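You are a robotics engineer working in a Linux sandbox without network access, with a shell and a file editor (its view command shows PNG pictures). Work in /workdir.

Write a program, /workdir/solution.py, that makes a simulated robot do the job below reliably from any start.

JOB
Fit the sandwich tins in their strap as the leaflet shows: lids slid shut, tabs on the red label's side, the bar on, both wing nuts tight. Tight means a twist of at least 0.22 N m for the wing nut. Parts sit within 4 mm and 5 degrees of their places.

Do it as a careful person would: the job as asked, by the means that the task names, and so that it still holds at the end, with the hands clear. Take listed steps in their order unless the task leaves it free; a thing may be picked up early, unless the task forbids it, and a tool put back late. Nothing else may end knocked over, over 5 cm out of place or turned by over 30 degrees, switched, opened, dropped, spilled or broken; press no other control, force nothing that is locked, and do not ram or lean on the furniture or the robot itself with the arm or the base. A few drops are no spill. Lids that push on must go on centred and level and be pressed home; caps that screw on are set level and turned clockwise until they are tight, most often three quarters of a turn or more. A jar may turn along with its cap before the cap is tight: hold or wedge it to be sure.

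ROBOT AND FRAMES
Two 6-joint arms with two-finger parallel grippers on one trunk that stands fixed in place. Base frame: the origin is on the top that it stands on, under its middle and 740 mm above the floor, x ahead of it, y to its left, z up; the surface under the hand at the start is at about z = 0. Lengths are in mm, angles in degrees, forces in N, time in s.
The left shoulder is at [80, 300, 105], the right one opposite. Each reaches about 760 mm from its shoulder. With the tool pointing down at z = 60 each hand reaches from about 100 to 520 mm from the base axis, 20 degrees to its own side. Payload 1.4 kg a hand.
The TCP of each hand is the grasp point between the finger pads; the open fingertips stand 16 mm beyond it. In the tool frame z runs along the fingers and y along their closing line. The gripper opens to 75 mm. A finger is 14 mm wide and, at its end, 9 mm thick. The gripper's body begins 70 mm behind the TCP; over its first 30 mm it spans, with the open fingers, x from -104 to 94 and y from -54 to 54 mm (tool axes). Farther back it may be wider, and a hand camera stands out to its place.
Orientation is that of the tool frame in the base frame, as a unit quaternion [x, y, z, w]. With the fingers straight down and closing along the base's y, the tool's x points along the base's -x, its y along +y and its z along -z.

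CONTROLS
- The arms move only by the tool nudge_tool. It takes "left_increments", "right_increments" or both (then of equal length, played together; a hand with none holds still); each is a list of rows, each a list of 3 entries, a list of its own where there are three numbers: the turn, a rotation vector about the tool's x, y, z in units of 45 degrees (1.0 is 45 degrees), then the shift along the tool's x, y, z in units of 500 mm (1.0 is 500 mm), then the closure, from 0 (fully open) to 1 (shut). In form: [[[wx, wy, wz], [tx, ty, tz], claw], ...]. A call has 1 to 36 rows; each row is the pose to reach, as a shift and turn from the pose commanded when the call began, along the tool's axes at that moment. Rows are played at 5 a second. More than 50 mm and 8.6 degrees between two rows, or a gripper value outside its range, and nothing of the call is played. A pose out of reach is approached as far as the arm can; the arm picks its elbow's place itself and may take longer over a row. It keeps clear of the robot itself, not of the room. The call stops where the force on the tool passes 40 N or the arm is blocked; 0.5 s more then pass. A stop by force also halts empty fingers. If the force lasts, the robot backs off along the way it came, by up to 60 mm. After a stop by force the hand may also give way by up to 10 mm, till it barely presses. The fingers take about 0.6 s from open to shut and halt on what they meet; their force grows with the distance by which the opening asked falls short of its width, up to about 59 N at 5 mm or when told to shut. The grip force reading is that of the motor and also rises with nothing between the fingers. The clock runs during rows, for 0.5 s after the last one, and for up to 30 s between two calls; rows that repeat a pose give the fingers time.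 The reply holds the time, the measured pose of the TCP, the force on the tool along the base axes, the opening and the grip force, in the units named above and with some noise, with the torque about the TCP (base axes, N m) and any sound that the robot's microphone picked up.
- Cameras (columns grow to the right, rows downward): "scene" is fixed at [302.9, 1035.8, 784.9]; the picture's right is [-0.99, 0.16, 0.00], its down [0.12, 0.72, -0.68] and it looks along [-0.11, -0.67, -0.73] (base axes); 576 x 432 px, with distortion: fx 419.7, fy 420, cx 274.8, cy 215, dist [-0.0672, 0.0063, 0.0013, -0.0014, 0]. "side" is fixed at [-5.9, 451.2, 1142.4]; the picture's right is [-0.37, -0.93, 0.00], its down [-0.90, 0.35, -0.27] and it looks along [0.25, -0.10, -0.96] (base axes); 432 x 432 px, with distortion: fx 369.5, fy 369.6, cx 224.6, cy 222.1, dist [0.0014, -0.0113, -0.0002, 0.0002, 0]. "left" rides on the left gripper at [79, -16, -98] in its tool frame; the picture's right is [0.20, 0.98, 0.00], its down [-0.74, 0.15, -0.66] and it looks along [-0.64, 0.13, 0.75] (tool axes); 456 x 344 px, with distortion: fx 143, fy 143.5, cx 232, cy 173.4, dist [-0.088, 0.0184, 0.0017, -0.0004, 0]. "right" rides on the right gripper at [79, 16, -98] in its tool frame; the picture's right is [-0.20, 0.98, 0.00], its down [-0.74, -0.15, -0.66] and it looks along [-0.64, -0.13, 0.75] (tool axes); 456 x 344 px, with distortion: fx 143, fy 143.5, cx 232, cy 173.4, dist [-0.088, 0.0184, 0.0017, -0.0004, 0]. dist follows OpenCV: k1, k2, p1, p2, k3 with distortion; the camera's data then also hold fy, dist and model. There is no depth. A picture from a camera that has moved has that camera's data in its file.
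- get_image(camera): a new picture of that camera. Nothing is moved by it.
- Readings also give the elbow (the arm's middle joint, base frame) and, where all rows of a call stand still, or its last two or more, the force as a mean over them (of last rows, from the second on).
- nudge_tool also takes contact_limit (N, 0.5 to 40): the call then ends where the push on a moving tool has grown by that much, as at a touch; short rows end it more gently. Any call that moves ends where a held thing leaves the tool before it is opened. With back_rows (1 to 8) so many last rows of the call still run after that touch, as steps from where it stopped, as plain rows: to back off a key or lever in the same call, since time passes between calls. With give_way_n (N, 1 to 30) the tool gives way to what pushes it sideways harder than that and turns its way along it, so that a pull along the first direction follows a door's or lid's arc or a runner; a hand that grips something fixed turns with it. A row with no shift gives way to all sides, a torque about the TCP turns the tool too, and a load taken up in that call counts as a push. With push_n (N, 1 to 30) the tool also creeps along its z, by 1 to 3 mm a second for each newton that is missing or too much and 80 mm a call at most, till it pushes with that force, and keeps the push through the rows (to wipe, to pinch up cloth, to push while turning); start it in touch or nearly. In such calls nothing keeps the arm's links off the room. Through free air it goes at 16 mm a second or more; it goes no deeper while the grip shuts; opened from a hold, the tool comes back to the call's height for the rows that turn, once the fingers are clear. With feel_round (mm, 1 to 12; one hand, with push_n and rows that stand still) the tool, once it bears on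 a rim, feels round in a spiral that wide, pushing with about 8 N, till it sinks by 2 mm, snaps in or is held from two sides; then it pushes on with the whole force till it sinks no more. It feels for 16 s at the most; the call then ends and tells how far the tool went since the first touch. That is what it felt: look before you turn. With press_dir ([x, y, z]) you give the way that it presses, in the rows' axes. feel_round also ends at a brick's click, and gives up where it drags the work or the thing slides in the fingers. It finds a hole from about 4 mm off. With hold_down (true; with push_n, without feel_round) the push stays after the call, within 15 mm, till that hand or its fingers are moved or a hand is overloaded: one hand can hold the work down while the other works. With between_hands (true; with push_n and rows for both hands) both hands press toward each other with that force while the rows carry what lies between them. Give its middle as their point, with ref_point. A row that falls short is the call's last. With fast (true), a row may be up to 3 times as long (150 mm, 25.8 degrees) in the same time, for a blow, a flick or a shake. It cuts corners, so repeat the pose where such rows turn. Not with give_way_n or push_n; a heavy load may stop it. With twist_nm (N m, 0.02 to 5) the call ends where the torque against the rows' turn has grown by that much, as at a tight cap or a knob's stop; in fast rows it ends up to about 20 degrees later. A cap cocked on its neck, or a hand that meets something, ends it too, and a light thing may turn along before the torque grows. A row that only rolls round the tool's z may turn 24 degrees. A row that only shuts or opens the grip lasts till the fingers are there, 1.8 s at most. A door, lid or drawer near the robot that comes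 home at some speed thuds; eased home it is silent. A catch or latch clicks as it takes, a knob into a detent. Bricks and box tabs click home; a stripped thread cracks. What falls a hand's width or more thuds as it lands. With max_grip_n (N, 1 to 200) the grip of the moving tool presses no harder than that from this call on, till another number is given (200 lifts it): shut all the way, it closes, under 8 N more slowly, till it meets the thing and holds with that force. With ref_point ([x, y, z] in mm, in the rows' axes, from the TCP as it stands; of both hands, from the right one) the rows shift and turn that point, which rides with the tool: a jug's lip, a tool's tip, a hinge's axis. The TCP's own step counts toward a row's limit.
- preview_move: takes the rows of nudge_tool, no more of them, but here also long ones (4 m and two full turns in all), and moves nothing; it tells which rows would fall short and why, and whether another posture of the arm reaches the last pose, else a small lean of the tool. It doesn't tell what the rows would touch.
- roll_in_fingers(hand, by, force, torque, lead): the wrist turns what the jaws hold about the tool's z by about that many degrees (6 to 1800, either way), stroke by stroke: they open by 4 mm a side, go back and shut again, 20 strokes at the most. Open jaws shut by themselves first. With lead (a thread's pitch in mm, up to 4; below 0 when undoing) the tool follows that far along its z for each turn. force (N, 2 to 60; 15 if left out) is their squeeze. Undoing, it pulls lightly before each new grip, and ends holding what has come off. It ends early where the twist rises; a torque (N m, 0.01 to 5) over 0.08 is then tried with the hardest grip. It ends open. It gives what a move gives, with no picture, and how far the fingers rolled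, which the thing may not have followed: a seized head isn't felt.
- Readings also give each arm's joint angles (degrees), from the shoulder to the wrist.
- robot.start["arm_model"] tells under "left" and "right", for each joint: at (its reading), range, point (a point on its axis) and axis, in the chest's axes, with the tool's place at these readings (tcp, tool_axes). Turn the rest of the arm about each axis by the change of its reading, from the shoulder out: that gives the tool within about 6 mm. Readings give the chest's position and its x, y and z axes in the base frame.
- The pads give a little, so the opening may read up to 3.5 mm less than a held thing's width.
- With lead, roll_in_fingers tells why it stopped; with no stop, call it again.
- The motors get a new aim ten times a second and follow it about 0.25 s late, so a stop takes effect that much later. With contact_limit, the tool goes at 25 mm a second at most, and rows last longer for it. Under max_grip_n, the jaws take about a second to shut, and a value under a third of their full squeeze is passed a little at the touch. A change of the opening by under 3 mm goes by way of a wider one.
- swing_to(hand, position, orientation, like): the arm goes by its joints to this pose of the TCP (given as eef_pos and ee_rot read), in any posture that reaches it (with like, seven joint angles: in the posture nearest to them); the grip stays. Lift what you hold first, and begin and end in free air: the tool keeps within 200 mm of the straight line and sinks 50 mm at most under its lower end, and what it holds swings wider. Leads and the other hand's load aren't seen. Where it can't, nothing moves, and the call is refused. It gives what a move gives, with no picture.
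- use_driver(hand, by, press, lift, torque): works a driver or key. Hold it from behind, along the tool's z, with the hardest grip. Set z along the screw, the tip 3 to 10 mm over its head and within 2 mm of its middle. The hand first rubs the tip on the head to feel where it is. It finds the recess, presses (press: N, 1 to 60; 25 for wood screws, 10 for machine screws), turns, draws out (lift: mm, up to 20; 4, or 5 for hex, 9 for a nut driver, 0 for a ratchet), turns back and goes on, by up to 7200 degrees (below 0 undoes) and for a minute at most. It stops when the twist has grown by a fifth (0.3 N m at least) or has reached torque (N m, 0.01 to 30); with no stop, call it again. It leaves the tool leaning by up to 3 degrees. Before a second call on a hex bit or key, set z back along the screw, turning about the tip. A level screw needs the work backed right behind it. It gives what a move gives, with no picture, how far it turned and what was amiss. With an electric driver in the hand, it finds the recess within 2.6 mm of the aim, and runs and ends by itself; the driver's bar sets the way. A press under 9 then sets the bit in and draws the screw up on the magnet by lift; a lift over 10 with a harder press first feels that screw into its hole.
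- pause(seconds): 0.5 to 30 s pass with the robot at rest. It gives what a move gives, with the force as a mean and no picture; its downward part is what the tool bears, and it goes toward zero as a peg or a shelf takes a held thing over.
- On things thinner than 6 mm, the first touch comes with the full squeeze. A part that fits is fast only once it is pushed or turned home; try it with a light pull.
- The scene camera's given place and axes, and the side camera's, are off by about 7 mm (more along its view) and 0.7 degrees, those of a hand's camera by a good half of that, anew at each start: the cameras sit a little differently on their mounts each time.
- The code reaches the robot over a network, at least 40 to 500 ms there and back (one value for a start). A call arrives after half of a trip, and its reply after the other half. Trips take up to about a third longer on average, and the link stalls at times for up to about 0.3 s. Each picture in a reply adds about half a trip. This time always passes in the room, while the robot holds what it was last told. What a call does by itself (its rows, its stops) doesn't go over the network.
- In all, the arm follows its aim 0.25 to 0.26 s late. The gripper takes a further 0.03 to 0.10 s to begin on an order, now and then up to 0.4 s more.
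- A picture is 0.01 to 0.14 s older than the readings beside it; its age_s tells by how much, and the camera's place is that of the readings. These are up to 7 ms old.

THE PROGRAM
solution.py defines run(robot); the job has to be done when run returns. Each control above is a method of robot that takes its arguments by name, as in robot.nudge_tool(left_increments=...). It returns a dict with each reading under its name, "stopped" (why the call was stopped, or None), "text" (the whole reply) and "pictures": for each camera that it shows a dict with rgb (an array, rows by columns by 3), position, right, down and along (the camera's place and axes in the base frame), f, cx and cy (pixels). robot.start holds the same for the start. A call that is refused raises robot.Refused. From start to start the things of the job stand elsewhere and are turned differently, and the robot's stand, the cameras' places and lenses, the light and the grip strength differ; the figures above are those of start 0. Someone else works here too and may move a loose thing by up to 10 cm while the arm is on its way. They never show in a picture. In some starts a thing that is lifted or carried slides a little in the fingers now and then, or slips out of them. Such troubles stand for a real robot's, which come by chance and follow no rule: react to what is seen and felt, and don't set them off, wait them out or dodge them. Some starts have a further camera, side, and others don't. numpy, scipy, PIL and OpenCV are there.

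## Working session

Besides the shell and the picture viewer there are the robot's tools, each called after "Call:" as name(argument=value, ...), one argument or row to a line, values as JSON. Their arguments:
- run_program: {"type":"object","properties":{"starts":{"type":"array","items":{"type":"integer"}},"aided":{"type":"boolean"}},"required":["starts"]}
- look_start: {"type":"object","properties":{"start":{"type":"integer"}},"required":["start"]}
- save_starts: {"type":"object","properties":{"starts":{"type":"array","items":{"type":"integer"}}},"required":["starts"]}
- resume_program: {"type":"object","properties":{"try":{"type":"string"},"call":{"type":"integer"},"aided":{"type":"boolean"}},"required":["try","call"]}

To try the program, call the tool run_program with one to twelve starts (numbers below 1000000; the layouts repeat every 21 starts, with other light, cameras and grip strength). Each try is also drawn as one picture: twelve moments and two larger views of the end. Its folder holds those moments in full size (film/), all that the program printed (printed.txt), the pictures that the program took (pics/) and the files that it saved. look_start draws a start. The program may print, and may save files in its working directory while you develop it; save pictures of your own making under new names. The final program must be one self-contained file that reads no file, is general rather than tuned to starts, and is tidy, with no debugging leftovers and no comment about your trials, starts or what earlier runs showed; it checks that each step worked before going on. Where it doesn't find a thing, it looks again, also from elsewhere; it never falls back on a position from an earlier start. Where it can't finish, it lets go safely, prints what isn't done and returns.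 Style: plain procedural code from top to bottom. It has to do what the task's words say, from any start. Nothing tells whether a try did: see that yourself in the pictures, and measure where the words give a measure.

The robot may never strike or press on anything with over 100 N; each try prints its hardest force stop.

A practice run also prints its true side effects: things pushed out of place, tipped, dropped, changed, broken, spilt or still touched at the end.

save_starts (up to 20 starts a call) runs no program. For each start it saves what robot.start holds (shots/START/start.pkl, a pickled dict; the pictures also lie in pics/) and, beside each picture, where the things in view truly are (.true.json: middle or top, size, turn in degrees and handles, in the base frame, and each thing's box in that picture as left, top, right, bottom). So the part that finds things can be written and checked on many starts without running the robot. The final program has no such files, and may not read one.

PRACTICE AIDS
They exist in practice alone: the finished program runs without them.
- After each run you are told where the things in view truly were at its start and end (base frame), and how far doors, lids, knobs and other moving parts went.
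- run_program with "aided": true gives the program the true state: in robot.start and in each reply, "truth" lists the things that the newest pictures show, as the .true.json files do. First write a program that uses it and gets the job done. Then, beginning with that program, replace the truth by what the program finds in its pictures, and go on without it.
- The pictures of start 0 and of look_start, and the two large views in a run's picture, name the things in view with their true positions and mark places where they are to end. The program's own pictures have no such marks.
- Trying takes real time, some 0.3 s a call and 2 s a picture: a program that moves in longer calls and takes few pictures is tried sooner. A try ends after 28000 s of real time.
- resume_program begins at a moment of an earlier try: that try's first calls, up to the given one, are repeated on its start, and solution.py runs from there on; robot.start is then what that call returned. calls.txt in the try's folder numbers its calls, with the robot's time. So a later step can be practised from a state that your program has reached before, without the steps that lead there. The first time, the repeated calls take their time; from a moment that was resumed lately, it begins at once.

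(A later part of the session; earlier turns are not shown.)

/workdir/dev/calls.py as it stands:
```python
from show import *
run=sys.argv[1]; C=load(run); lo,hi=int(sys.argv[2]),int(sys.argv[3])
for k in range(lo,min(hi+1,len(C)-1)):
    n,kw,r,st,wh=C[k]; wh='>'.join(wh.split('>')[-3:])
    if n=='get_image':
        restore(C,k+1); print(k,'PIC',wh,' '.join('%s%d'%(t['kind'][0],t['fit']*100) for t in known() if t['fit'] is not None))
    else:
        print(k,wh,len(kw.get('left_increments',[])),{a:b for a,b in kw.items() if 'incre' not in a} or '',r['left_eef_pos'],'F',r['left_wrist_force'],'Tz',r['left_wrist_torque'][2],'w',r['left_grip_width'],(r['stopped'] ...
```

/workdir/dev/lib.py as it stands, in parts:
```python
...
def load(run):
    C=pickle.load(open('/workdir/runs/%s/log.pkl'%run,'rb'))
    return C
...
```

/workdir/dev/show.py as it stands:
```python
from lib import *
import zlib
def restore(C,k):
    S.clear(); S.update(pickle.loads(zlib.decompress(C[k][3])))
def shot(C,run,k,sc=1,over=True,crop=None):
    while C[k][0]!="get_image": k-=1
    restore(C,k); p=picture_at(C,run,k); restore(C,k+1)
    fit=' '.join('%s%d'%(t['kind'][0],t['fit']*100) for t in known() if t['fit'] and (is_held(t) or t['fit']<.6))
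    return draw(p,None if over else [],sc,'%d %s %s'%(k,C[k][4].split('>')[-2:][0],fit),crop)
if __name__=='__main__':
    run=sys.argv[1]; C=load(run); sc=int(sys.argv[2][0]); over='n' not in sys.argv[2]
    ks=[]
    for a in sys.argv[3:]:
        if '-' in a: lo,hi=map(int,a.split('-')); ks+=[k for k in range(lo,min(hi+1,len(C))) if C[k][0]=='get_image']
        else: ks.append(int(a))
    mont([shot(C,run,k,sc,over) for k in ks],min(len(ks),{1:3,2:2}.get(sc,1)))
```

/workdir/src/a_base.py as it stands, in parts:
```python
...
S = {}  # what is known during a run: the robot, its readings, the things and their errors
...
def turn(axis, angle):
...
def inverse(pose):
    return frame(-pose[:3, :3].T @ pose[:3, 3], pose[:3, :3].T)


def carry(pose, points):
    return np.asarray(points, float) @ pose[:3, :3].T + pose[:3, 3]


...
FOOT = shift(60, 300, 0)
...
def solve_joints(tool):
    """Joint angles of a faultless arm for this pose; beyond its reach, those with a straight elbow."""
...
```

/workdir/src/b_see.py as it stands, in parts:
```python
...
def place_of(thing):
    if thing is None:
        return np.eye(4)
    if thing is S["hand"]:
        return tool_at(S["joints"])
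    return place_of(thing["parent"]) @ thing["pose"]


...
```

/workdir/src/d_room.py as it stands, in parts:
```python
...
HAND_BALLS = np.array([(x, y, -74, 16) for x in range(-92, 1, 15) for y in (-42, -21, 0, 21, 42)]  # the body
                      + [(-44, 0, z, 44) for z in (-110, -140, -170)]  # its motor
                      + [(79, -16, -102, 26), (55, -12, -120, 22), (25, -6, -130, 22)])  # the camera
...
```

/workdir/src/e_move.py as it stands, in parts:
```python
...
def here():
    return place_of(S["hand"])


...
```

```bash
cd /workdir; cat runs/021_start51/log.txt | cut -c1-170 | tail -150
```

```text
#746 plan nut 171 [(0, 35, 0, False)]
#747   ! grasp>set_opening
#748   ! grasp>travel
#750   ! grasp>move
#751   ! grasp>ease
#753   ! grasp>ease
#755   ! grasp>ease stopped in row
#757   ! grasp>ease stopped in row
#759   ! grasp>ease stopped in row
#761   ! grasp>ease stopped in row
#762 grip nut [ 1.2 -0.2 -3.   0.2  0.1 -0.1] 0.4 [-0.8, -0.2, 0.4]
#763   ! grasp>move
#764 preview every row is in reach
#764 plan nut 167 [(15, 35, 0, False)]
#765   ! grasp>set_opening
#766   ! grasp>travel
#768   ! grasp>move
#769   ! grasp>ease
#771   ! grasp>ease stopped in row
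#773   ! grasp>ease stopped in row
#775   ! grasp>ease stopped in row
#777   ! grasp>ease stopped in row
#779   ! grasp>ease stopped in row
#780 grip nut [ -0.3   0.7 -16.3   0.2  -0.1  -1.1] 0.75 [-3.3, 1.6, 3.7]
#781   ! grasp>move
#782 preview every row is in reach
#782 plan nut 166 [(30, 35, 0, False)]
#783   ! grasp>set_opening
#784   ! grasp>travel
#786   ! grasp>move
#787   ! grasp>ease
#789   ! grasp>ease stopped in row
#791   ! grasp>ease stopped in row
#793   ! grasp>ease stopped in row
#795   ! grasp>ease stopped in row
#797   ! grasp>ease stopped in row
#798 grip nut [  0.1  -0.6 -16.7   0.3   0.1  -0.8] 0.75 [-1.7, -0.7, -0.2]
#799   ! grasp>move
#800 preview every row is in reach
#800 preview every row is in reach
#800 preview every row is in reach
#800 preview every row is in reach
#800 preview every row is in reach
#800 preview every row is in reach
#800 plan nut 167 [(45, 35, 0, False)]
#801   ! grasp>set_opening
#802   ! grasp>travel
#804   ! grasp>move
#805   ! grasp>ease
#807   ! grasp>ease stopped in row
#809   ! grasp>ease stopped in row
#811   ! grasp>ease stopped in row
#813   ! grasp>ease stopped in row
#815   ! grasp>ease stopped in row
#816 grip nut [  0.3   0.6 -16.5  -0.   -0.   -0.2] 0.8 [0.3, 0.7, 1.5]
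#817   ! grasp>move
#818 preview every row is in reach
#818 preview every row is in reach
#818 preview every row is in reach
#818 preview every row is in reach
#818 preview every row is in reach
#818 preview every row is in reach
#818 preview every row is in reach
#818 preview every row is in reach
#818 preview every row is in reach
#818 preview every row is in reach
#818 plan nut 167 [(47, 14.8, 20, True)]
#819   ! grasp>set_opening
#820   ! grasp>travel
#822   ! grasp>move
#823   ! grasp>ease
#825   ! grasp>ease
#827   ! grasp>ease
#828 grip nut [ 0.1  0.   0.4  0.4  0.1 -0.2] 0.65 [0.5, -1.0, 3.1]
#829   ! close_on>set_opening
#830   ! pick>move
#831 held 14.0 [ 0.5 -0.   0.2  0.   0.1  0.3] 0.77
#831 carry nut 6 18 [25, 22, 22, 22]
#832   ! carry_low>carry_low
#834   ! set_down>move
#835   ! set_down>press stopped in row
#836   ! let_go>set_opening
#837   ! set_down>move
#838 plan nut 249 [(10, 35, 10, False)]
#839   ! grasp>set_opening
#840   ! grasp>travel
#842   ! grasp>move
#843   ! grasp>ease
#845   ! grasp>ease
#847   ! grasp>ease
#848 grip nut [ 0.4 -0.3  0.8 -0.3 -0.1 -0.3] 0.64 [0.9, -0.1, 0.8]
#849   ! close_on>set_opening
#850   ! pick>move
#851 held 33.9 [ 0.3  0.1  0.1 -0.1  0.3 -0.5] 0.74
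#851 carry nut 35 10 [24, 22, 22, 22, 22, 26, 63, 63, 35, 22, 22, 33, 33, 29, 29, 29, 71, 91]
#852   ! carry_low>carry_low
#853   ! carry_low>carry_low
#854 SLIP? nut 0.57 0.75 [ 0.8  0.   1.7 -0.1  0.  -0. ]
#855   ! bring>move
#857   ! home_in>ease
#859   ! home_in>ease
#861   ! lower>press
#862 lower nut [-0.3 -0.4  0.2 -0.2 -0.4 -0.1] 0.76 [0.4, 0.0, 4.2]
#863   ! leave_on_stud>set_opening
#864   ! tighten_nut>move
#864 preview every row is in reach
#864 preview every row is in reach
#864 preview every row is in reach
#864 preview every row is in reach
#864 plan nut 230 [(0, 35, 0, False)]
#865   ! grasp>set_opening
#866   ! grasp>travel
#867 replan nut 8.49 38.29
#867 preview left hand would fall short: row 1, 2, 3 (row 1: joint 6 at its end (1 is at the shoulder); short by 
#867 plan nut 223 [(0, 35, 0, False)]
#868   ! grasp>set_opening
#869   ! grasp>travel
#870   ! grasp>travel
#872   ! grasp>move
#873   ! grasp>ease
#875   ! grasp>ease
#877   ! grasp>ease stopped in row
#878 grip nut [-0.2 -0.2 -1.4  0.2 -0.4  0.1] 0.77 [0.1, -0.3, 3.0]
#879   ! close_on>set_opening
#880   ! pick>move
#881 held 33.8 [ 0.2  0.   0.1 -0.1  0.2 -0.2] 0.61
#881 carry nut 25 13 [26, 22, 22, 22, 22, 46, 46, 31, 22, 22, 22, 82, 91]
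#882   ! carry_low>carry_low
#882 DROP nut 25 26 [312.7 463.3  88.4]
#883   ! carry_low>carry_low
#884   ! carry_low>set_opening
#885   ! carry_low>move
#886 LOST nut 0.0
#887   ! let_go>set_opening
#888   ! set_down>move
#889 REFIND nut (array([ -21.4, -144.6,    0. ,    0. ,    0. ,    7.6]), np.float64(0.6))
#889 AGAIN nut
#889 preview every row is in reach
#889 preview every row is in reach
#889 plan nut 319 [(153, 14.8, 50, True)]
#890   ! grasp>set_opening
#891   ! grasp>travel
#892 REFIND nut (array([-64.7, -83.9,   0. ,   0. ,   0. , 120.5]), np.float64(0.5))
#893   ! pictures_from>travel
#895   ! locate>pictures_from
#897   ! locate>pictures_from
#898 FALLEN nut [np.float64(0.79), np.float64(0.79), np.float64(0.74), np.float64(0.6), np.float64(0.61)] [391.2 250.3   5.7  59.4  59.7 -75.4]
#898 replan nut 80.49 141.91
#899   ! withdraw>move
#900   ! withdraw>travel
```

```bash
cd /workdir/dev; python calls.py 021_start51 745 830 | cut -c1-230; python - <<'E'
from lib import *
C=load('021_start51')
for k in (769,771,773,775): print(C[k][2]['text'][:1200]); print('--')
E
```

```text
745 fetch>set_down>move 3  [204.7, 443.5, 116.8] F [-0.3, -0.8, -0.9] Tz -0.01 w 25.1 
746 PIC set_down>locate>look s73 l83 l83 b86 n59
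747 pick>grasp>set_opening 4  [204.6, 443.3, 117.3] F [-0.8, -1.1, -0.3] Tz -0.01 w 48.0 
748 pick>grasp>travel 16  [202.4, 436.1, 59.4] F [-0.1, 0.5, 0.3] Tz 0.01 w 48.0 
749 PIC grasp>locate>look s78 t85 l81 l84 l84 b85 n58
750 pick>grasp>move 1  [197.3, 433.8, 50.6] F [1.5, 1.1, 1.5] Tz -0.06 w 48.0 
751 pick>grasp>ease 3 {'contact_limit': 6.0} [197.4, 433.1, 41.1] F [-0.5, -0.4, -0.3] Tz -0.02 w 48.0 
752 PIC pick>grasp>look s78 l83 l78 l85 b86 n55
753 pick>grasp>ease 3 {'contact_limit': 6.0} [196.5, 434.7, 29.8] F [0.2, -0.5, 1.1] Tz 0.02 w 48.0 
754 PIC pick>grasp>look s77 t84 l81 l80 l85 b85 n44
755 pick>grasp>ease 2 {'contact_limit': 6.0} [196.2, 434.5, 26.4] F [-1.2, 0.6, 1.2] Tz 0.03 w 48.0 stopped in row 2 (left hand): the force on the tool changed 
756 PIC pick>grasp>look s78 t85 l80 l82 l84 b84 n40
757 pick>grasp>ease 1 {'contact_limit': 6.0} [196.5, 434.0, 26.6] F [-2.0, -0.5, 0.8] Tz 0.01 w 48.0 stopped in row 1 (left hand): the force on the tool changed 
758 PIC pick>grasp>look s77 t82 l80 l80 l84 b85 n38
759 pick>grasp>ease 1 {'contact_limit': 6.0} [196.3, 434.2, 26.5] F [1.3, 0.3, -0.2] Tz -0.01 w 48.0 stopped in row 1 (left hand): the force on the tool changed 
760 PIC pick>grasp>look s78 t82 l80 l81 l83 b84 n40
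761 pick>grasp>ease 1 {'contact_limit': 6.0} [196.6, 434.4, 26.8] F [-0.8, -0.2, 0.4] Tz -0.03 w 48.0 stopped in row 1 (left hand): the force on the tool changed 
762 PIC pick>grasp>look s78 t84 l84 l81 l83 b85 n39
763 pick>grasp>move 3  [197.8, 435.4, 60.3] F [0.8, 0.2, -0.5] Tz -0.03 w 48.0 
764 PIC grasp>locate>look s75 l79 l83 l85 b85 n79
765 pick>grasp>set_opening 4  [197.6, 435.5, 61.0] F [1.2, -0.1, 0.1] Tz 0.02 w 48.0 
766 pick>grasp>travel 3  [200.5, 432.8, 58.5] F [-0.5, -0.6, -0.4] Tz 0.0 w 48.0 
767 PIC grasp>locate>look s73 l82 l83 l82 b85 n81
768 pick>grasp>move 1  [198.8, 432.2, 51.3] F [0.1, 0.3, 0.7] Tz 0.03 w 48.0 
769 pick>grasp>ease 3 {'contact_limit': 6.0} [198.5, 431.9, 40.3] F [1.7, -1.1, 1.7] Tz -0.01 w 48.0 
770 PIC pick>grasp>look s69 t84 l84 l72 l85 b85 n74
771 pick>grasp>ease 3 {'contact_limit': 6.0} [198.1, 431.4, 39.7] F [0.5, -0.2, 0.4] Tz 0.04 w 48.0 stopped in row 2 (left hand): the force on the tool changed 
772 PIC pick>grasp>look s70 t82 l84 l78 l85 b85 n73
773 pick>grasp>ease 5 {'contact_limit': 6.0} [198.9, 431.1, 39.2] F [0.0, 0.5, 2.8] Tz 0.07 w 47.9 stopped in row 2 (left hand): the force on the tool changed 
774 PIC pick>grasp>look s69 t85 l84 l78 l85 b85 n75
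775 pick>grasp>ease 5 {'contact_limit': 6.0} [199.0, 431.3, 39.3] F [-0.9, 1.7, 2.8] Tz 0.08 w 47.9 stopped in row 2 (left hand): the force on the tool changed 
776 PIC pick>grasp>look s71 t82 l84 l76 l85 b85 n76
777 pick>grasp>ease 5 {'contact_limit': 6.0} [199.1, 431.0, 39.4] F [0.3, 0.6, 0.3] Tz -0.01 w 48.0 stopped in row 2 (left hand): the force on the tool changed 
778 PIC pick>grasp>look s70 t82 l84 l81 l84 b84 n75
779 pick>grasp>ease 5 {'contact_limit': 6.0} [199.2, 431.4, 39.2] F [-3.3, 1.6, 3.7] Tz 0.07 w 47.7 stopped in row 2 (left hand): the force on the tool changed 
780 PIC pick>grasp>look s71 t80 l84 l79 l85 b85 n74
781 pick>grasp>move 2  [199.1, 430.1, 58.5] F [-0.3, 0.4, -0.4] Tz -0.04 w 48.1 
782 PIC grasp>locate>look s74 l83 l82 l83 b85 n81
783 pick>grasp>set_opening 4  [199.3, 430.3, 58.6] F [-0.5, 0.2, -1.2] Tz -0.02 w 48.1 
784 pick>grasp>travel 2  [199.5, 431.3, 58.9] F [-0.1, -0.1, 0.2] Tz 0.02 w 48.1 
785 PIC grasp>locate>look s73 l84 l81 l81 b85 n82
786 pick>grasp>move 1  [199.8, 430.6, 50.9] F [0.7, 0.0, 1.0] Tz 0.0 w 48.1 
787 pick>grasp>ease 3 {'contact_limit': 6.0} [199.5, 430.3, 40.6] F [-1.0, 0.7, 0.5] Tz 0.0 w 48.1 
788 PIC pick>grasp>look s70 t83 l84 l79 l84 b85 n75
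789 pick>grasp>ease 3 {'contact_limit': 6.0} [199.8, 430.0, 39.5] F [-1.0, 0.7, 1.6] Tz 0.01 w 48.1 stopped in row 2 (left hand): the force on the tool changed 
790 PIC pick>grasp>look s72 t83 l84 l79 l85 b85 n76
791 pick>grasp>ease 5 {'contact_limit': 6.0} [199.9, 430.0, 39.5] F [-0.9, 0.4, 2.3] Tz 0.04 w 47.9 stopped in row 2 (left hand): the force on the tool changed 
792 PIC pick>grasp>look s72 t87 l83 l78 l85 b85 n77
793 pick>grasp>ease 5 {'contact_limit': 6.0} [199.7, 430.5, 39.6] F [-0.5, -1.5, 0.3] Tz 0.02 w 48.1 stopped in row 2 (left hand): the force on the tool changed 
794 PIC pick>grasp>look s72 t78 l85 l79 l84 b85 n75
795 pick>grasp>ease 5 {'contact_limit': 6.0} [200.1, 430.4, 39.8] F [-1.1, -0.6, 1.1] Tz 0.01 w 48.0 stopped in row 2 (left hand): the force on the tool changed 
796 PIC pick>grasp>look s72 t81 l83 l79 l84 b86 n77
797 pick>grasp>ease 5 {'contact_limit': 6.0} [199.9, 430.4, 39.8] F [-1.7, -0.7, -0.2] Tz 0.02 w 47.9 stopped in row 2 (left hand): the force on the tool changed 
798 PIC pick>grasp>look s72 t82 l84 l78 l84 b86 n75
799 pick>grasp>move 2  [198.8, 429.1, 59.3] F [-1.2, 0.0, -0.8] Tz 0.02 w 47.9 
800 PIC grasp>locate>look s73 l81 l79 l82 b86 n82
801 pick>grasp>set_opening 4  [199.1, 429.3, 59.6] F [0.8, 0.5, -1.1] Tz -0.02 w 47.9 
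802 pick>grasp>travel 2  [200.1, 432.3, 58.3] F [-0.6, -0.4, -1.3] Tz 0.03 w 47.9 
803 PIC grasp>locate>look s72 l83 l82 l83 b86 n82
804 pick>grasp>move 1  [200.1, 430.9, 50.0] F [0.5, -0.9, 1.1] Tz 0.01 w 47.9 
805 pick>grasp>ease 3 {'contact_limit': 6.0} [198.8, 432.7, 40.9] F [0.0, -0.9, 0.6] Tz 0.01 w 47.9 
806 PIC pick>grasp>look s74 t83 l82 l78 l83 b85 n77
807 pick>grasp>ease 3 {'contact_limit': 6.0} [198.6, 431.6, 39.6] F [-1.1, -0.8, 0.5] Tz -0.03 w 47.9 stopped in row 2 (left hand): the force on the tool changed 
808 PIC pick>grasp>look s74 t79 l81 l80 l85 b85 n79
809 pick>grasp>ease 5 {'contact_limit': 6.0} [198.8, 431.2, 39.6] F [0.2, 1.3, 2.8] Tz 0.03 w 47.9 stopped in row 2 (left hand): the force on the tool changed 
810 PIC pick>grasp>look s74 t85 l83 l82 l85 b85 n80
811 pick>grasp>ease 5 {'contact_limit': 6.0} [198.9, 430.9, 39.5] F [-0.5, -0.3, 0.6] Tz 0.03 w 47.9 stopped in row 2 (left hand): the force on the tool changed 
812 PIC pick>grasp>look s74 t82 l83 l76 l85 b85 n79
813 pick>grasp>ease 5 {'contact_limit': 6.0} [198.9, 430.7, 39.5] F [-0.8, 0.0, 3.1] Tz 0.0 w 48.0 stopped in row 2 (left hand): the force on the tool changed 
814 PIC pick>grasp>look s73 t84 l82 l78 l84 b85 n80
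815 pick>grasp>ease 5 {'contact_limit': 6.0} [198.8, 430.6, 40.0] F [0.3, 0.7, 1.5] Tz -0.01 w 48.0 stopped in row 2 (left hand): the force on the tool changed 
816 PIC pick>grasp>look s73 t84 l83 l78 l85 b85 n79
817 pick>grasp>move 2  [199.9, 431.2, 58.6] F [0.1, 0.0, -1.1] Tz 0.0 w 48.0 
818 PIC grasp>locate>look s73 l82 l82 l81 b85 n82
819 pick>grasp>set_opening 4  [200.0, 431.4, 59.6] F [-0.1, -0.4, 0.6] Tz 0.01 w 28.0 
820 pick>grasp>travel 14  [203.3, 425.8, 59.1] F [1.5, 0.7, 1.0] Tz -0.01 w 28.0 
821 PIC grasp>locate>look s72 l80 l84 b86 n78
822 pick>grasp>move 1  [204.0, 425.8, 51.2] F [0.1, 0.1, 1.2] Tz 0.01 w 28.0 
823 pick>grasp>ease 3 {'contact_limit': 6.0} [202.6, 425.9, 40.0] F [-0.4, -0.3, 0.5] Tz -0.03 w 28.0 
824 PIC pick>grasp>look s73 l83 b86 n71
825 pick>grasp>ease 3 {'contact_limit': 6.0} [202.5, 426.7, 29.2] F [0.3, -0.4, 0.1] Tz 0.01 w 28.0 
826 PIC pick>grasp>look s71 l82 b86 n70
827 pick>grasp>ease 2 {'contact_limit': 6.0} [202.3, 427.4, 23.5] F [0.5, -1.0, 3.1] Tz -0.04 w 28.0 
828 PIC pick>grasp>look s72 l79 b86 n64
829 grasp>close_on>set_opening 4 {'max_grip_n': 50} [203.7, 427.4, 23.4] F [-0.4, -0.7, 1.6] Tz -0.03 w 14.0 
830 fetch>pick>move 3  [203.1, 426.7, 48.4] F [-0.6, 1.1, -1.2] Tz -0.04 w 14.0 
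clock: 1191.1
left_eef_pos: [198.5, 431.9, 40.3]
left_ee_rot: [-0.256, 0.965, 0.035, 0.032]
left_wrist_force: [1.7, -1.1, 1.7]
left_wrist_torque: [0.0, 0.06, -0.01]
left_grip_width: 48.0
left_grasp_force: 0.0
left_joint angles: [-39.6, -9.9, 0.0, 132.6, 52.3, 92.0, -9.9]
left_elbow: [41.8, 281.8, 365.7]
right_eef_pos: [281.5, -361.8, 189.9]
right_ee_rot: [0.132, 0.987, -0.013, 0.087]
right_wrist_force: [0.6, 0.0, -0.8]
right_wrist_torque: [0.01, 0.02, 0.02]
right_grip_width: 75.1
right_grasp_force: 0.0
right_joint angles: [-15.4, -6.9, 0.0, 95.2, 81.6, 90.2, -0.2]
right_elbow: [51.5, -298.5, 368.3]
left joints allow a turn about the tool's z of: [110.0, -140.0]
chest position: [-0.1, 0.1, 105.2]
chest axes: [[1.0, 0.0, 0.0], [0.0, 1.0, 0.0], [0.0, 0.0, 1.0]]
stops so far: 2, the hardest at 40 N
--
clock: 1192.8
left_eef_pos: [198.1, 431.4, 39.7]
left_ee_rot: [-0.255, 0.966, 0.033, 0.033]
left_wrist_force: [0.5, -0.2, 0.4]
left_wrist_torque: [0.0, 0.02, 0.04]
left_grip_width: 48.0
left_grasp_force: 0.2
left_joint angles: [-39.6, -10.0, 0.0, 132.9, 52.1, 91.9, -10.1]
left_elbow: [41.6, 282.6, 363.1]
right_eef_pos: [281.5, -361.8, 189.9]
right_ee_rot: [0.132, 0.987, -0.013, 0.087]
right_wrist_force: [-0.3, 0.0, 1.1]
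right_wrist_torque: [0.0, 0.01, 0.01]
right_grip_width: 75.1
right_grasp_force: 0.1
right_joint angles: [-15.4, -6.9, 0.0, 95.2, 81.6, 90.2, -0.2]
right_elbow: [51.5, -298.5, 368.3]
left joints allow a turn about the tool's z of: [110.0, -140.0]
chest position: [-0.1, 0.1, 105.2]
chest axes: [[1.0, 0.0, 0.0], [0.0, 1.0, 0.0], [0.0, 0.0, 1.0]]
stops so far: 2, the hardest at 40 N
stopped in row 2 (left hand): the force on the tool changed by as much as was asked; the commanded pose now lies on the row's line, as far along as the tool got
--
clock: 1194.8
left_eef_pos: [198.9, 431.1, 39.2]
left_ee_rot: [-0.252, 0.967, 0.033, 0.035]
left_wrist_force: [0.0, 0.5, 2.8]
left_wrist_torque: [-0.08, -0.13, 0.07]
left_grip_width: 47.9
left_grasp_force: 0.0
left_joint angles: [-39.5, -10.1, 0.0, 132.9, 52.0, 91.8, -10.3]
left_elbow: [41.6, 282.6, 363.1]
right_eef_pos: [281.5, -361.8, 189.9]
right_ee_rot: [0.132, 0.987, -0.013, 0.087]
right_wrist_force: [-0.1, -0.1, 0.2]
right_wrist_torque: [0.01, 0.03, 0.0]
right_grip_width: 75.1
right_grasp_force: 0.0
right_joint angles: [-15.4, -6.9, 0.0, 95.2, 81.6, 90.2, -0.2]
right_elbow: [51.5, -298.5, 368.3]
left joints allow a turn about the tool's z of: [110.0, -140.0]
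chest position: [-0.1, 0.1, 105.2]
chest axes: [[1.0, 0.0, 0.0], [0.0, 1.0, 0.0], [0.0, 0.0, 1.0]]
stops so far: 2, the hardest at 40 N
stopped in row 2 (left hand): the force on the tool changed by as much as was asked; the commanded pose now lies on the row's line, as far along as the tool got
--
clock: 1196.6
left_eef_pos: [199.0, 431.3, 39.3]
left_ee_rot: [-0.249, 0.967, 0.035, 0.034]
left_wrist_force: [-0.9, 1.7, 2.8]
left_wrist_torque: [-0.06, -0.3, 0.08]
left_grip_width: 47.9
left_grasp_force: 0.2
left_joint angles: [-39.3, -10.1, 0.0, 133.0, 51.9, 92.0, -10.4]
left_elbow: [41.6, 282.6, 363.1]
right_eef_pos: [281.5, -361.8, 189.9]
right_ee_rot: [0.132, 0.987, -0.013, 0.087]
right_wrist_force: [0.4, -0.5, 0.2]
right_wrist_torque: [0.01, 0.01, 0.02]
right_grip_width: 75.1
right_grasp_force: 0.0
right_joint angles: [-15.4, -6.9, 0.0, 95.2, 81.6, 90.2, -0.2]
right_elbow: [51.5, -298.5, 368.3]
left joints allow a turn about the tool's z of: [110.0, -140.0]
chest position: [-0.1, 0.1, 105.2]
chest axes: [[1.0, 0.0, 0.0], [0.0, 1.0, 0.0], [0.0, 0.0, 1.0]]
stops so far: 2, the hardest at 40 N
stopped in row 2 (left hand): the force on the tool changed by as much as was asked; the commanded pose now lies on the row's line, as far along as the tool got
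--
```

```bash
cd /workdir/dev; python show.py 021_start51 2 749 756 764 776; sed -n '/#700/,/#746/p' ../runs/021_start51/log.txt | grep -v '  !' | cut -c1-170 | tail -20
```

```text
#725 preview every row is in reach
#725 preview every row is in reach
#725 preview every row is in reach
#725 preview every row is in reach
#725 preview every row is in reach
#725 preview every row is in reach
#725 preview left hand would fall short: row 1, 2, 3 (row 1: joint 6 at its end (1 is at the shoulder); short by 
#725 preview left hand would fall short: row 1, 2, 3 (row 1: joint 6 at its end (1 is at the shoulder); short by 
#725 preview left hand would fall short: row 1, 2, 3 (row 1: joint 6 at its end (1 is at the shoulder); short by 
#725 preview every row is in reach
#725 preview every row is in reach
#725 preview left hand would fall short: row 1, 2, 3 (row 1: joint 6 at its end (1 is at the shoulder); short by 
#725 plan nut 111 [(49, 14.8, 20, True)]
#735 grip nut [-0.2 -0.7 -0.   0.3 -0.1 -0.3] 0.56 [-0.6, -0.5, 0.7]
#738 SLIP? nut 0.59 0.74 [-0.2 -0.   0.1  0.1  0.3  4.5]
#738 held 13.7 [-0.2 -0.2  0.2  0.2  0.5  7.5] 0.74
#738 carry nut 9 20 [25, 22, 22, 22, 22]
#739 DROP nut 4 10 [182.2 405.7  21.2]
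#743 LOST nut 0.0
#746 preview every row is in reach
```

View /workdir/view/a.png

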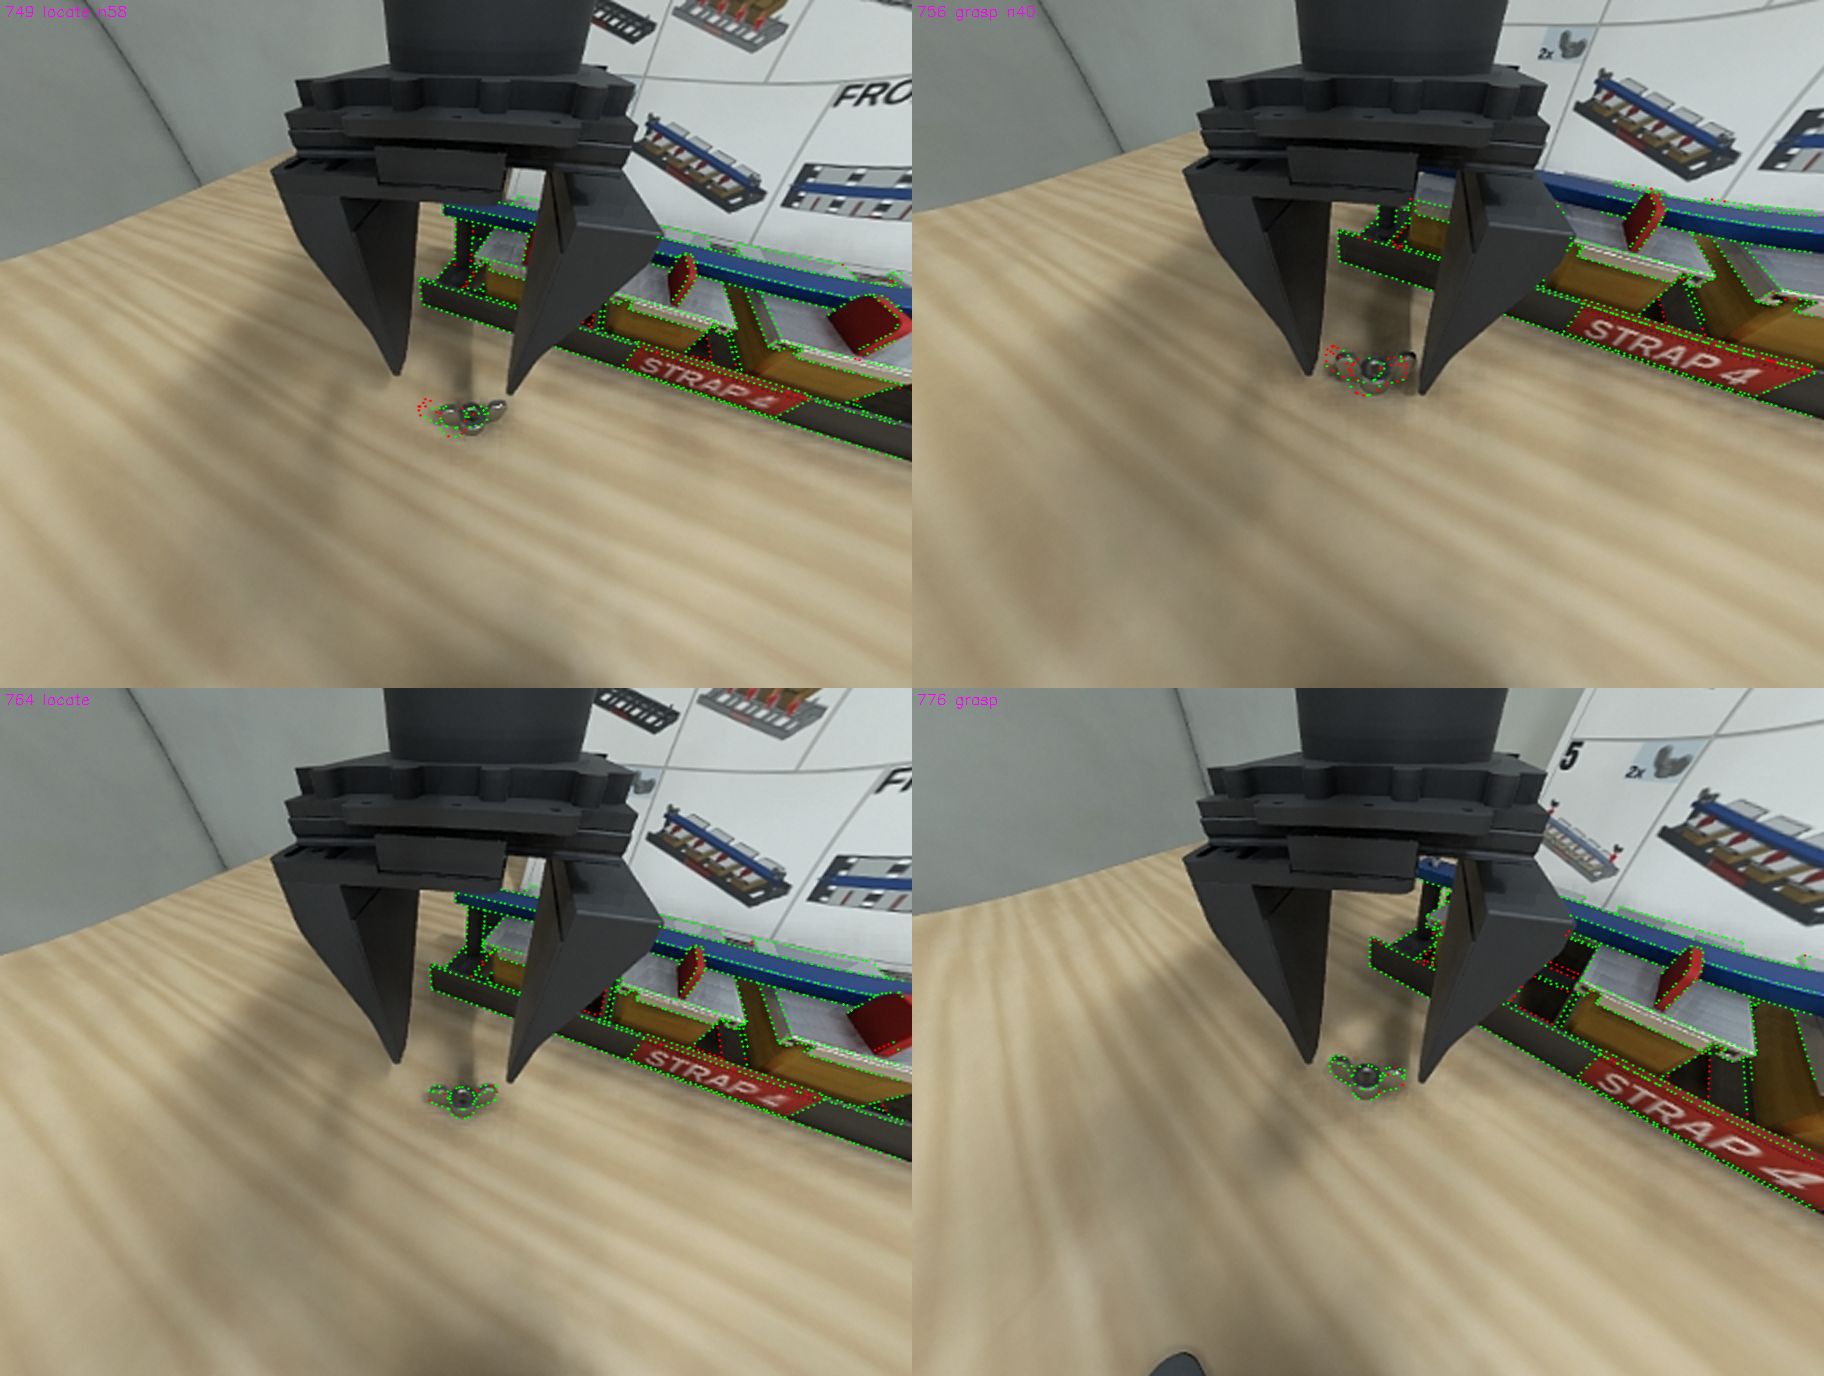

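```bash
cd /workdir/runs; for r in 017_* 018_* 021_*; do echo -n "$r: "; grep "grip lid" $r/log.txt | sed 's/.*grip lid \[ *//; s/\]//' | awk '{gsub(/[\[\],]/,""); printf "%s(%s) ", $3, $NF}'; echo; done; cd ../dev; python - <<'E'
from show import *
C=load('021_start51')
for k in (756,776,794,812):
    restore(C,k+1); T=here(); j=solve_joints(T); F=FOOT@turn(Z,-j[0])
    print(k,j,carry(inverse(F)@T,HAND_BALLS[-3:,:3]).round(), (inverse(F)@place_of(S['camera']))[:3,3])
E
```

```text
017_start21: 
017_start22: -1.9(-0.4) -1.9(0.4) -2.7(0.9) -2.5(7.6) -1.3(5.1) 
017_start26: -4.3(1.4) -5.6(-0.2) -4.(0.0) -4.5(0.9) -4.5(2.6) -5.2(-0.1) -4.3(9.3) 
017_start44: -1.2(3.4) -1.9(-0.2) -2.8(-0.7) -1.9(0.7) -1.7(2.5) 
017_start46: -1.9(-0.1) -1.9(4.2) -1.8(2.8) -1.3(3.3) -1.7(2.5) -2.4(0.1) 
017_start48: -1.4(3.9) -2.6(-0.2) -1.9(1.9) -2.1(3.7) -5.3(0.7) -1.7(-0.4) -0.(0.0) 1.9(1.5) 0.9(-0.9) -0.1(-0.3) 0.6(-1.0) -2.1(6.5) 
017_start49: -2.(5.1) -3.2(-0.5) -2.6(-0.1) -2.7(-0.9) -1.7(4.6) -2.5(6.2) -2.1(-0.9) 
017_start51: 
018_start21: -1.7(7.4) -1.9(1.8) -1.8(1.6) -1.5(1.6) -2.1(5.2) 
018_start26: -4.7(1.1) -4.8(1.3) -4.7(1.8) -4.5(1.3) -4.7(0.3) -4.7(2.5) -4.9(-0.7) -4.8(1.2) 
018_start49: -2.(9.2) -2.9(0.4) -2.2(6.4) -2.6(-0.1) -3.3(-1.6) -5.5(4.1) -3.3(-0.9) -2.8(-0.9) -1.4(0.6) -2.3(0.1) 
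018_start51: 
021_start26: -1.6(7.2) -1.8(1.6) -2.5(0.7) 0.5(0.1) -3.1(1.3) -1.8(1.7) -1.6(3.1) -3.(0.0) -2.2(2.1) -1.7(2.2) -1.1(0.0) -14.8(0.5) -1.3(3.0) 
021_start51: -1.9(10.8) -2.(1.9) -2.(2.0) -2.(1.1) -2.3(-0.1) -0.2(0.5) -1.9(9.4) -3.7(-0.5) -3.3(-0.6) -2.6(4.7) -11.6(2.9) -0.4(0.4) -2.(13.4) -1.4(3.3) 
756 [-38.53  -9.51 136.75  53.09  89.84 -23.5 ] [[ 88.  34. 127.]
 [111.  28. 145.]
 [141.  22. 155.]] [ 94.92  34.84 115.77]
776 [-40.1  -10.67 134.3   55.98  89.99 -10.7 ] [[ 85.   7. 140.]
 [110.   7. 158.]
 [140.   7. 168.]] [ 92.42   9.34 128.25]
794 [-39.7  -10.2  133.95  56.41  89.72 -11.92] [[ 86.   9. 141.]
 [111.   8. 159.]
 [141.   8. 168.]] [ 93.16  11.47 129.22]
812 [-39.42 -10.77 134.4   56.16  89.75 -14.  ] [[ 85.  14. 140.]
 [109.  12. 158.]
 [140.  11. 168.]] [ 92.23  15.73 128.48]
```

```bash
cd /workdir; python - <<'E'
import cv2
a=cv2.imread('start0/pics/000_scene.png'); b=cv2.imread('start0/pics/000_side.png')
cv2.imwrite('view/b.png',cv2.resize(a,None,fx=2.5,fy=2.5,interpolation=cv2.INTER_CUBIC))
E
```

```text
(no output)
```

View /workdir/view/b.png

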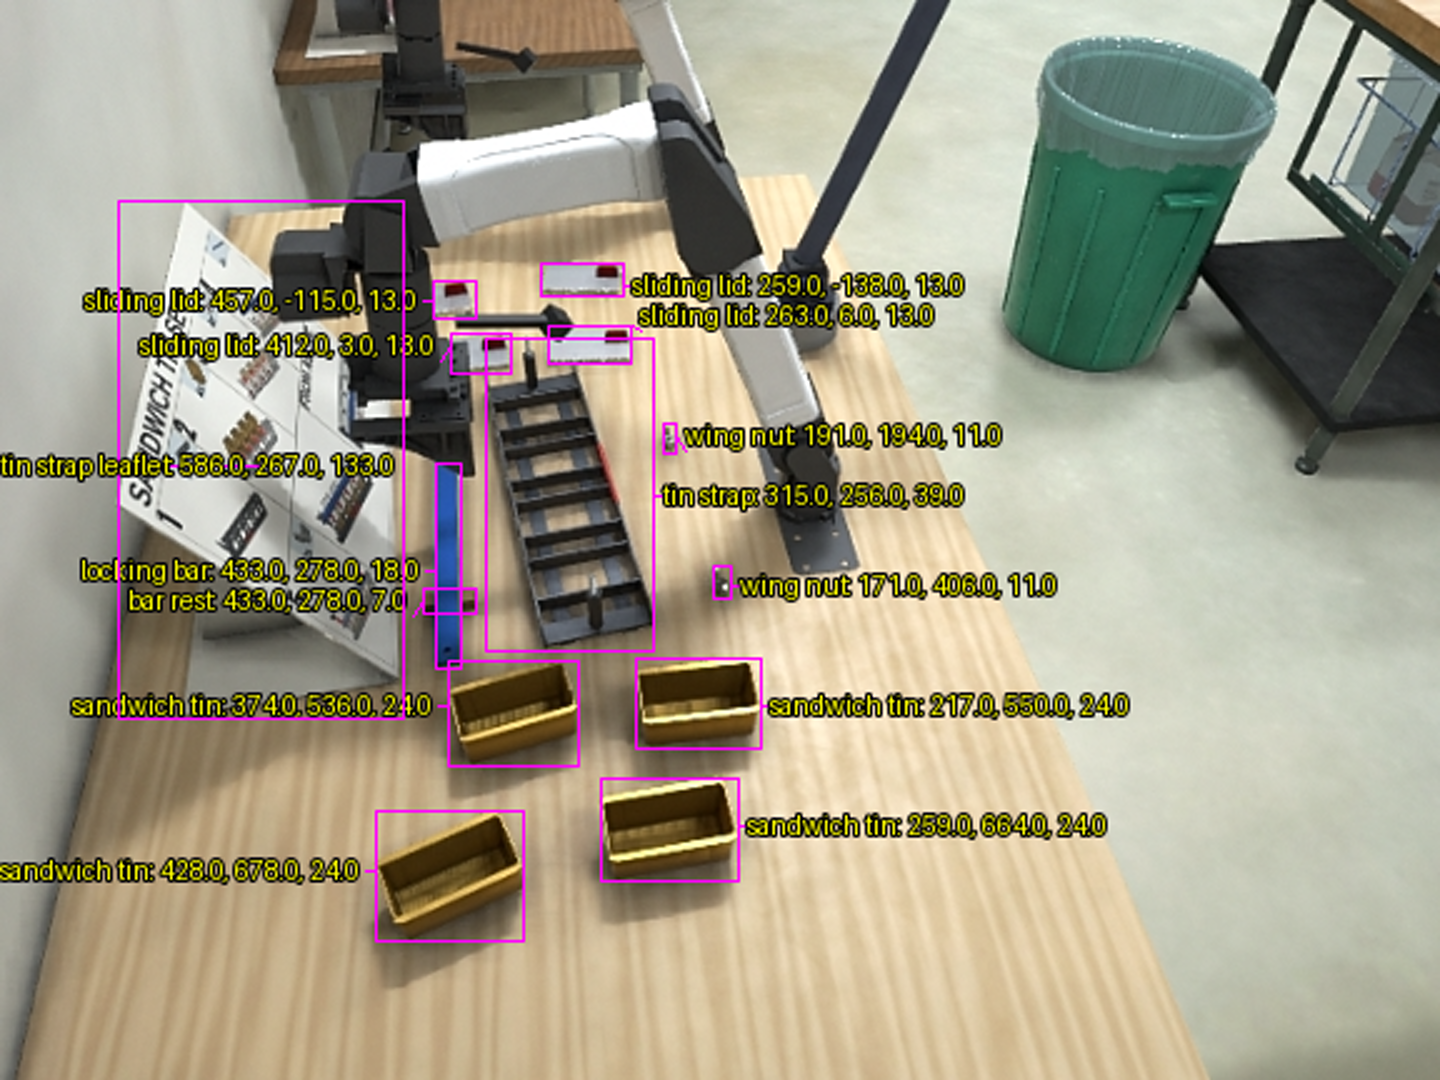

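```bash
cd /workdir/runs; grep -h -o '  ! .*' 01[4-8]_*/log.txt 020*/log.txt | sed 's/[0-9.]\+/N/g' | cut -c1-130 | awk '{$1="";$2=""; print}' | sort | uniq -c | sort -rn | head -20; grep -H -i "left the\|slip\|no longer\|LOST" 01[4-9]_*/log.txt 02[01]*/log.txt | grep -v 'SLIP?' | cut -c1-150
```

```text
    425   stopped in row
     55   left hand out of reach, approached as far as the arm can: row N (row N: the arm would meet the robot's body; short
     40   stops so far: N, the hardest at N N
     21   stopped in row N (left hand): the torque grew by the amount asked; the commanded pose is now the measured
     12   stopped in row N (left hand): the held thing left the tool; the commanded pose is now the measured one
      8   left hand out of reach, approached as far as the arm can: row N (row N: joint N at its end (N is at the shoulder)
      5   left hand out of reach, approached as far as the arm can: row N (row N: joint N, N at its end (N is at the shoulder
      4   left hand out of reach, approached as far as the arm can: row N (row N: joint N at its end (N is at the shoulder
      3   left hand out of reach, approached as far as the arm can: row N (row N: joint N at its end (N is at the shoulde
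      2   so far: N, the hardest at N N
      2   left hand out of reach, approached as far as the arm can: row N (row N: joint N at its end (N is at the should
      1   stops so far: N, the hardest at N N stopped in row N (left hand): the force on the tool passed its limit
      1   so far: N, the hardest at N N stopped (left hand): the force on the tool passed its limit at N N (the readings are from
      1   left hand out of reach, approached as far as the arm can: row N (row N: the arm can't take that pose
      1   heard: thud
015_start21/log.txt:#40   ! bring>travel stopped in row 7 (left hand): the held thing left the tool; the commanded pose is now the measured one
015_start21/log.txt:#42 LOST tin 0.1
017_start21/log.txt:#42   ! bring>travel stopped in row 7 (left hand): the held thing left the tool; the commanded pose is now the measured one
017_start21/log.txt:#44 LOST tin 0.0
017_start22/log.txt:#325 LOST bar 0.0
017_start46/log.txt:#122   ! bring>travel stopped in row 1 (left hand): the held thing left the tool; the commanded pose is now the measured one
017_start46/log.txt:#124 LOST tin 0.0
017_start48/log.txt:#93   ! bring>travel stopped in row 1 (left hand): the held thing left the tool; the commanded pose is now the measured one
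017_start48/log.txt:#95 LOST tin 0.8
017_start48/log.txt:#366   ! pick>move stopped in row 3 (left hand): the held thing left the tool; the commanded pose is now the measured one
017_start48/log.txt:#367 LOST lid 0.1
017_start48/log.txt:#384   ! pick>move stopped in row 3 (left hand): the held thing left the tool; the commanded pose is now the measured one
017_start48/log.txt:#385 LOST lid 0.0
017_start48/log.txt:#405   ! close_on>set_opening stopped in row 4 (left hand): the held thing left the tool; the commanded pose is now the measured o
017_start48/log.txt:#420   ! pick>move stopped in row 3 (left hand): the held thing left the tool; the commanded pose is now the measured one
017_start48/log.txt:#421 LOST lid 0.0
017_start48/log.txt:#438   ! pick>move stopped in row 3 (left hand): the held thing left the tool; the commanded pose is now the measured one
017_start48/log.txt:#439 LOST lid 0.0
017_start49/log.txt:#96   ! pick>move stopped in row 3 (left hand): the held thing left the tool; the commanded pose is now the measured one
017_start49/log.txt:#97 LOST tin 9.2
017_start51/log.txt:#95   ! bring>travel stopped in row 7 (left hand): the held thing left the tool; the commanded pose is now the measured one
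017_start51/log.txt:#97 LOST tin 0.1
018_start21/log.txt:#315   ! bring>travel stopped in row 13 (left hand): the held thing left the tool; the commanded pose is now the measured one
018_start21/log.txt:#317 LOST lid 0.0
021_start26/log.txt:#44 LOST tin 0.6
021_start26/log.txt:#135 LOST tin 0.0
021_start26/log.txt:#212 LOST lid 0.1
021_start26/log.txt:#281 LOST lid 0.3
021_start26/log.txt:#453 LOST lid 0.0
021_start26/log.txt:#595 LOST bar 0.0
021_start51/log.txt:#46 LOST tin 0.4
021_start51/log.txt:#93 LOST tin 0.7
021_start51/log.txt:#132   ! pick>move stopped in row 3 (left hand): the held thing left the tool; the commanded pose is now the measured one
021_start51/log.txt:#133 LOST tin 19.9
021_start51/log.txt:#231   ! pick>move stopped in row 3 (left hand): the held thing left the tool; the commanded pose is now the measured one
021_start51/log.txt:#232 LOST tin 11.8
021_start51/log.txt:#303 LOST lid 0.1
021_start51/log.txt:#413 LOST lid 0.1
021_start51/log.txt:#545 LOST lid 0.1
021_start51/log.txt:#690 LOST bar 0.2
021_start51/log.txt:#743 LOST nut 0.0
021_start51/log.txt:#886 LOST nut 0.0
```

```bash
cd /workdir/dev; python show.py 021_start51 2 889 892 896 898
```

```text
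(no output)
```

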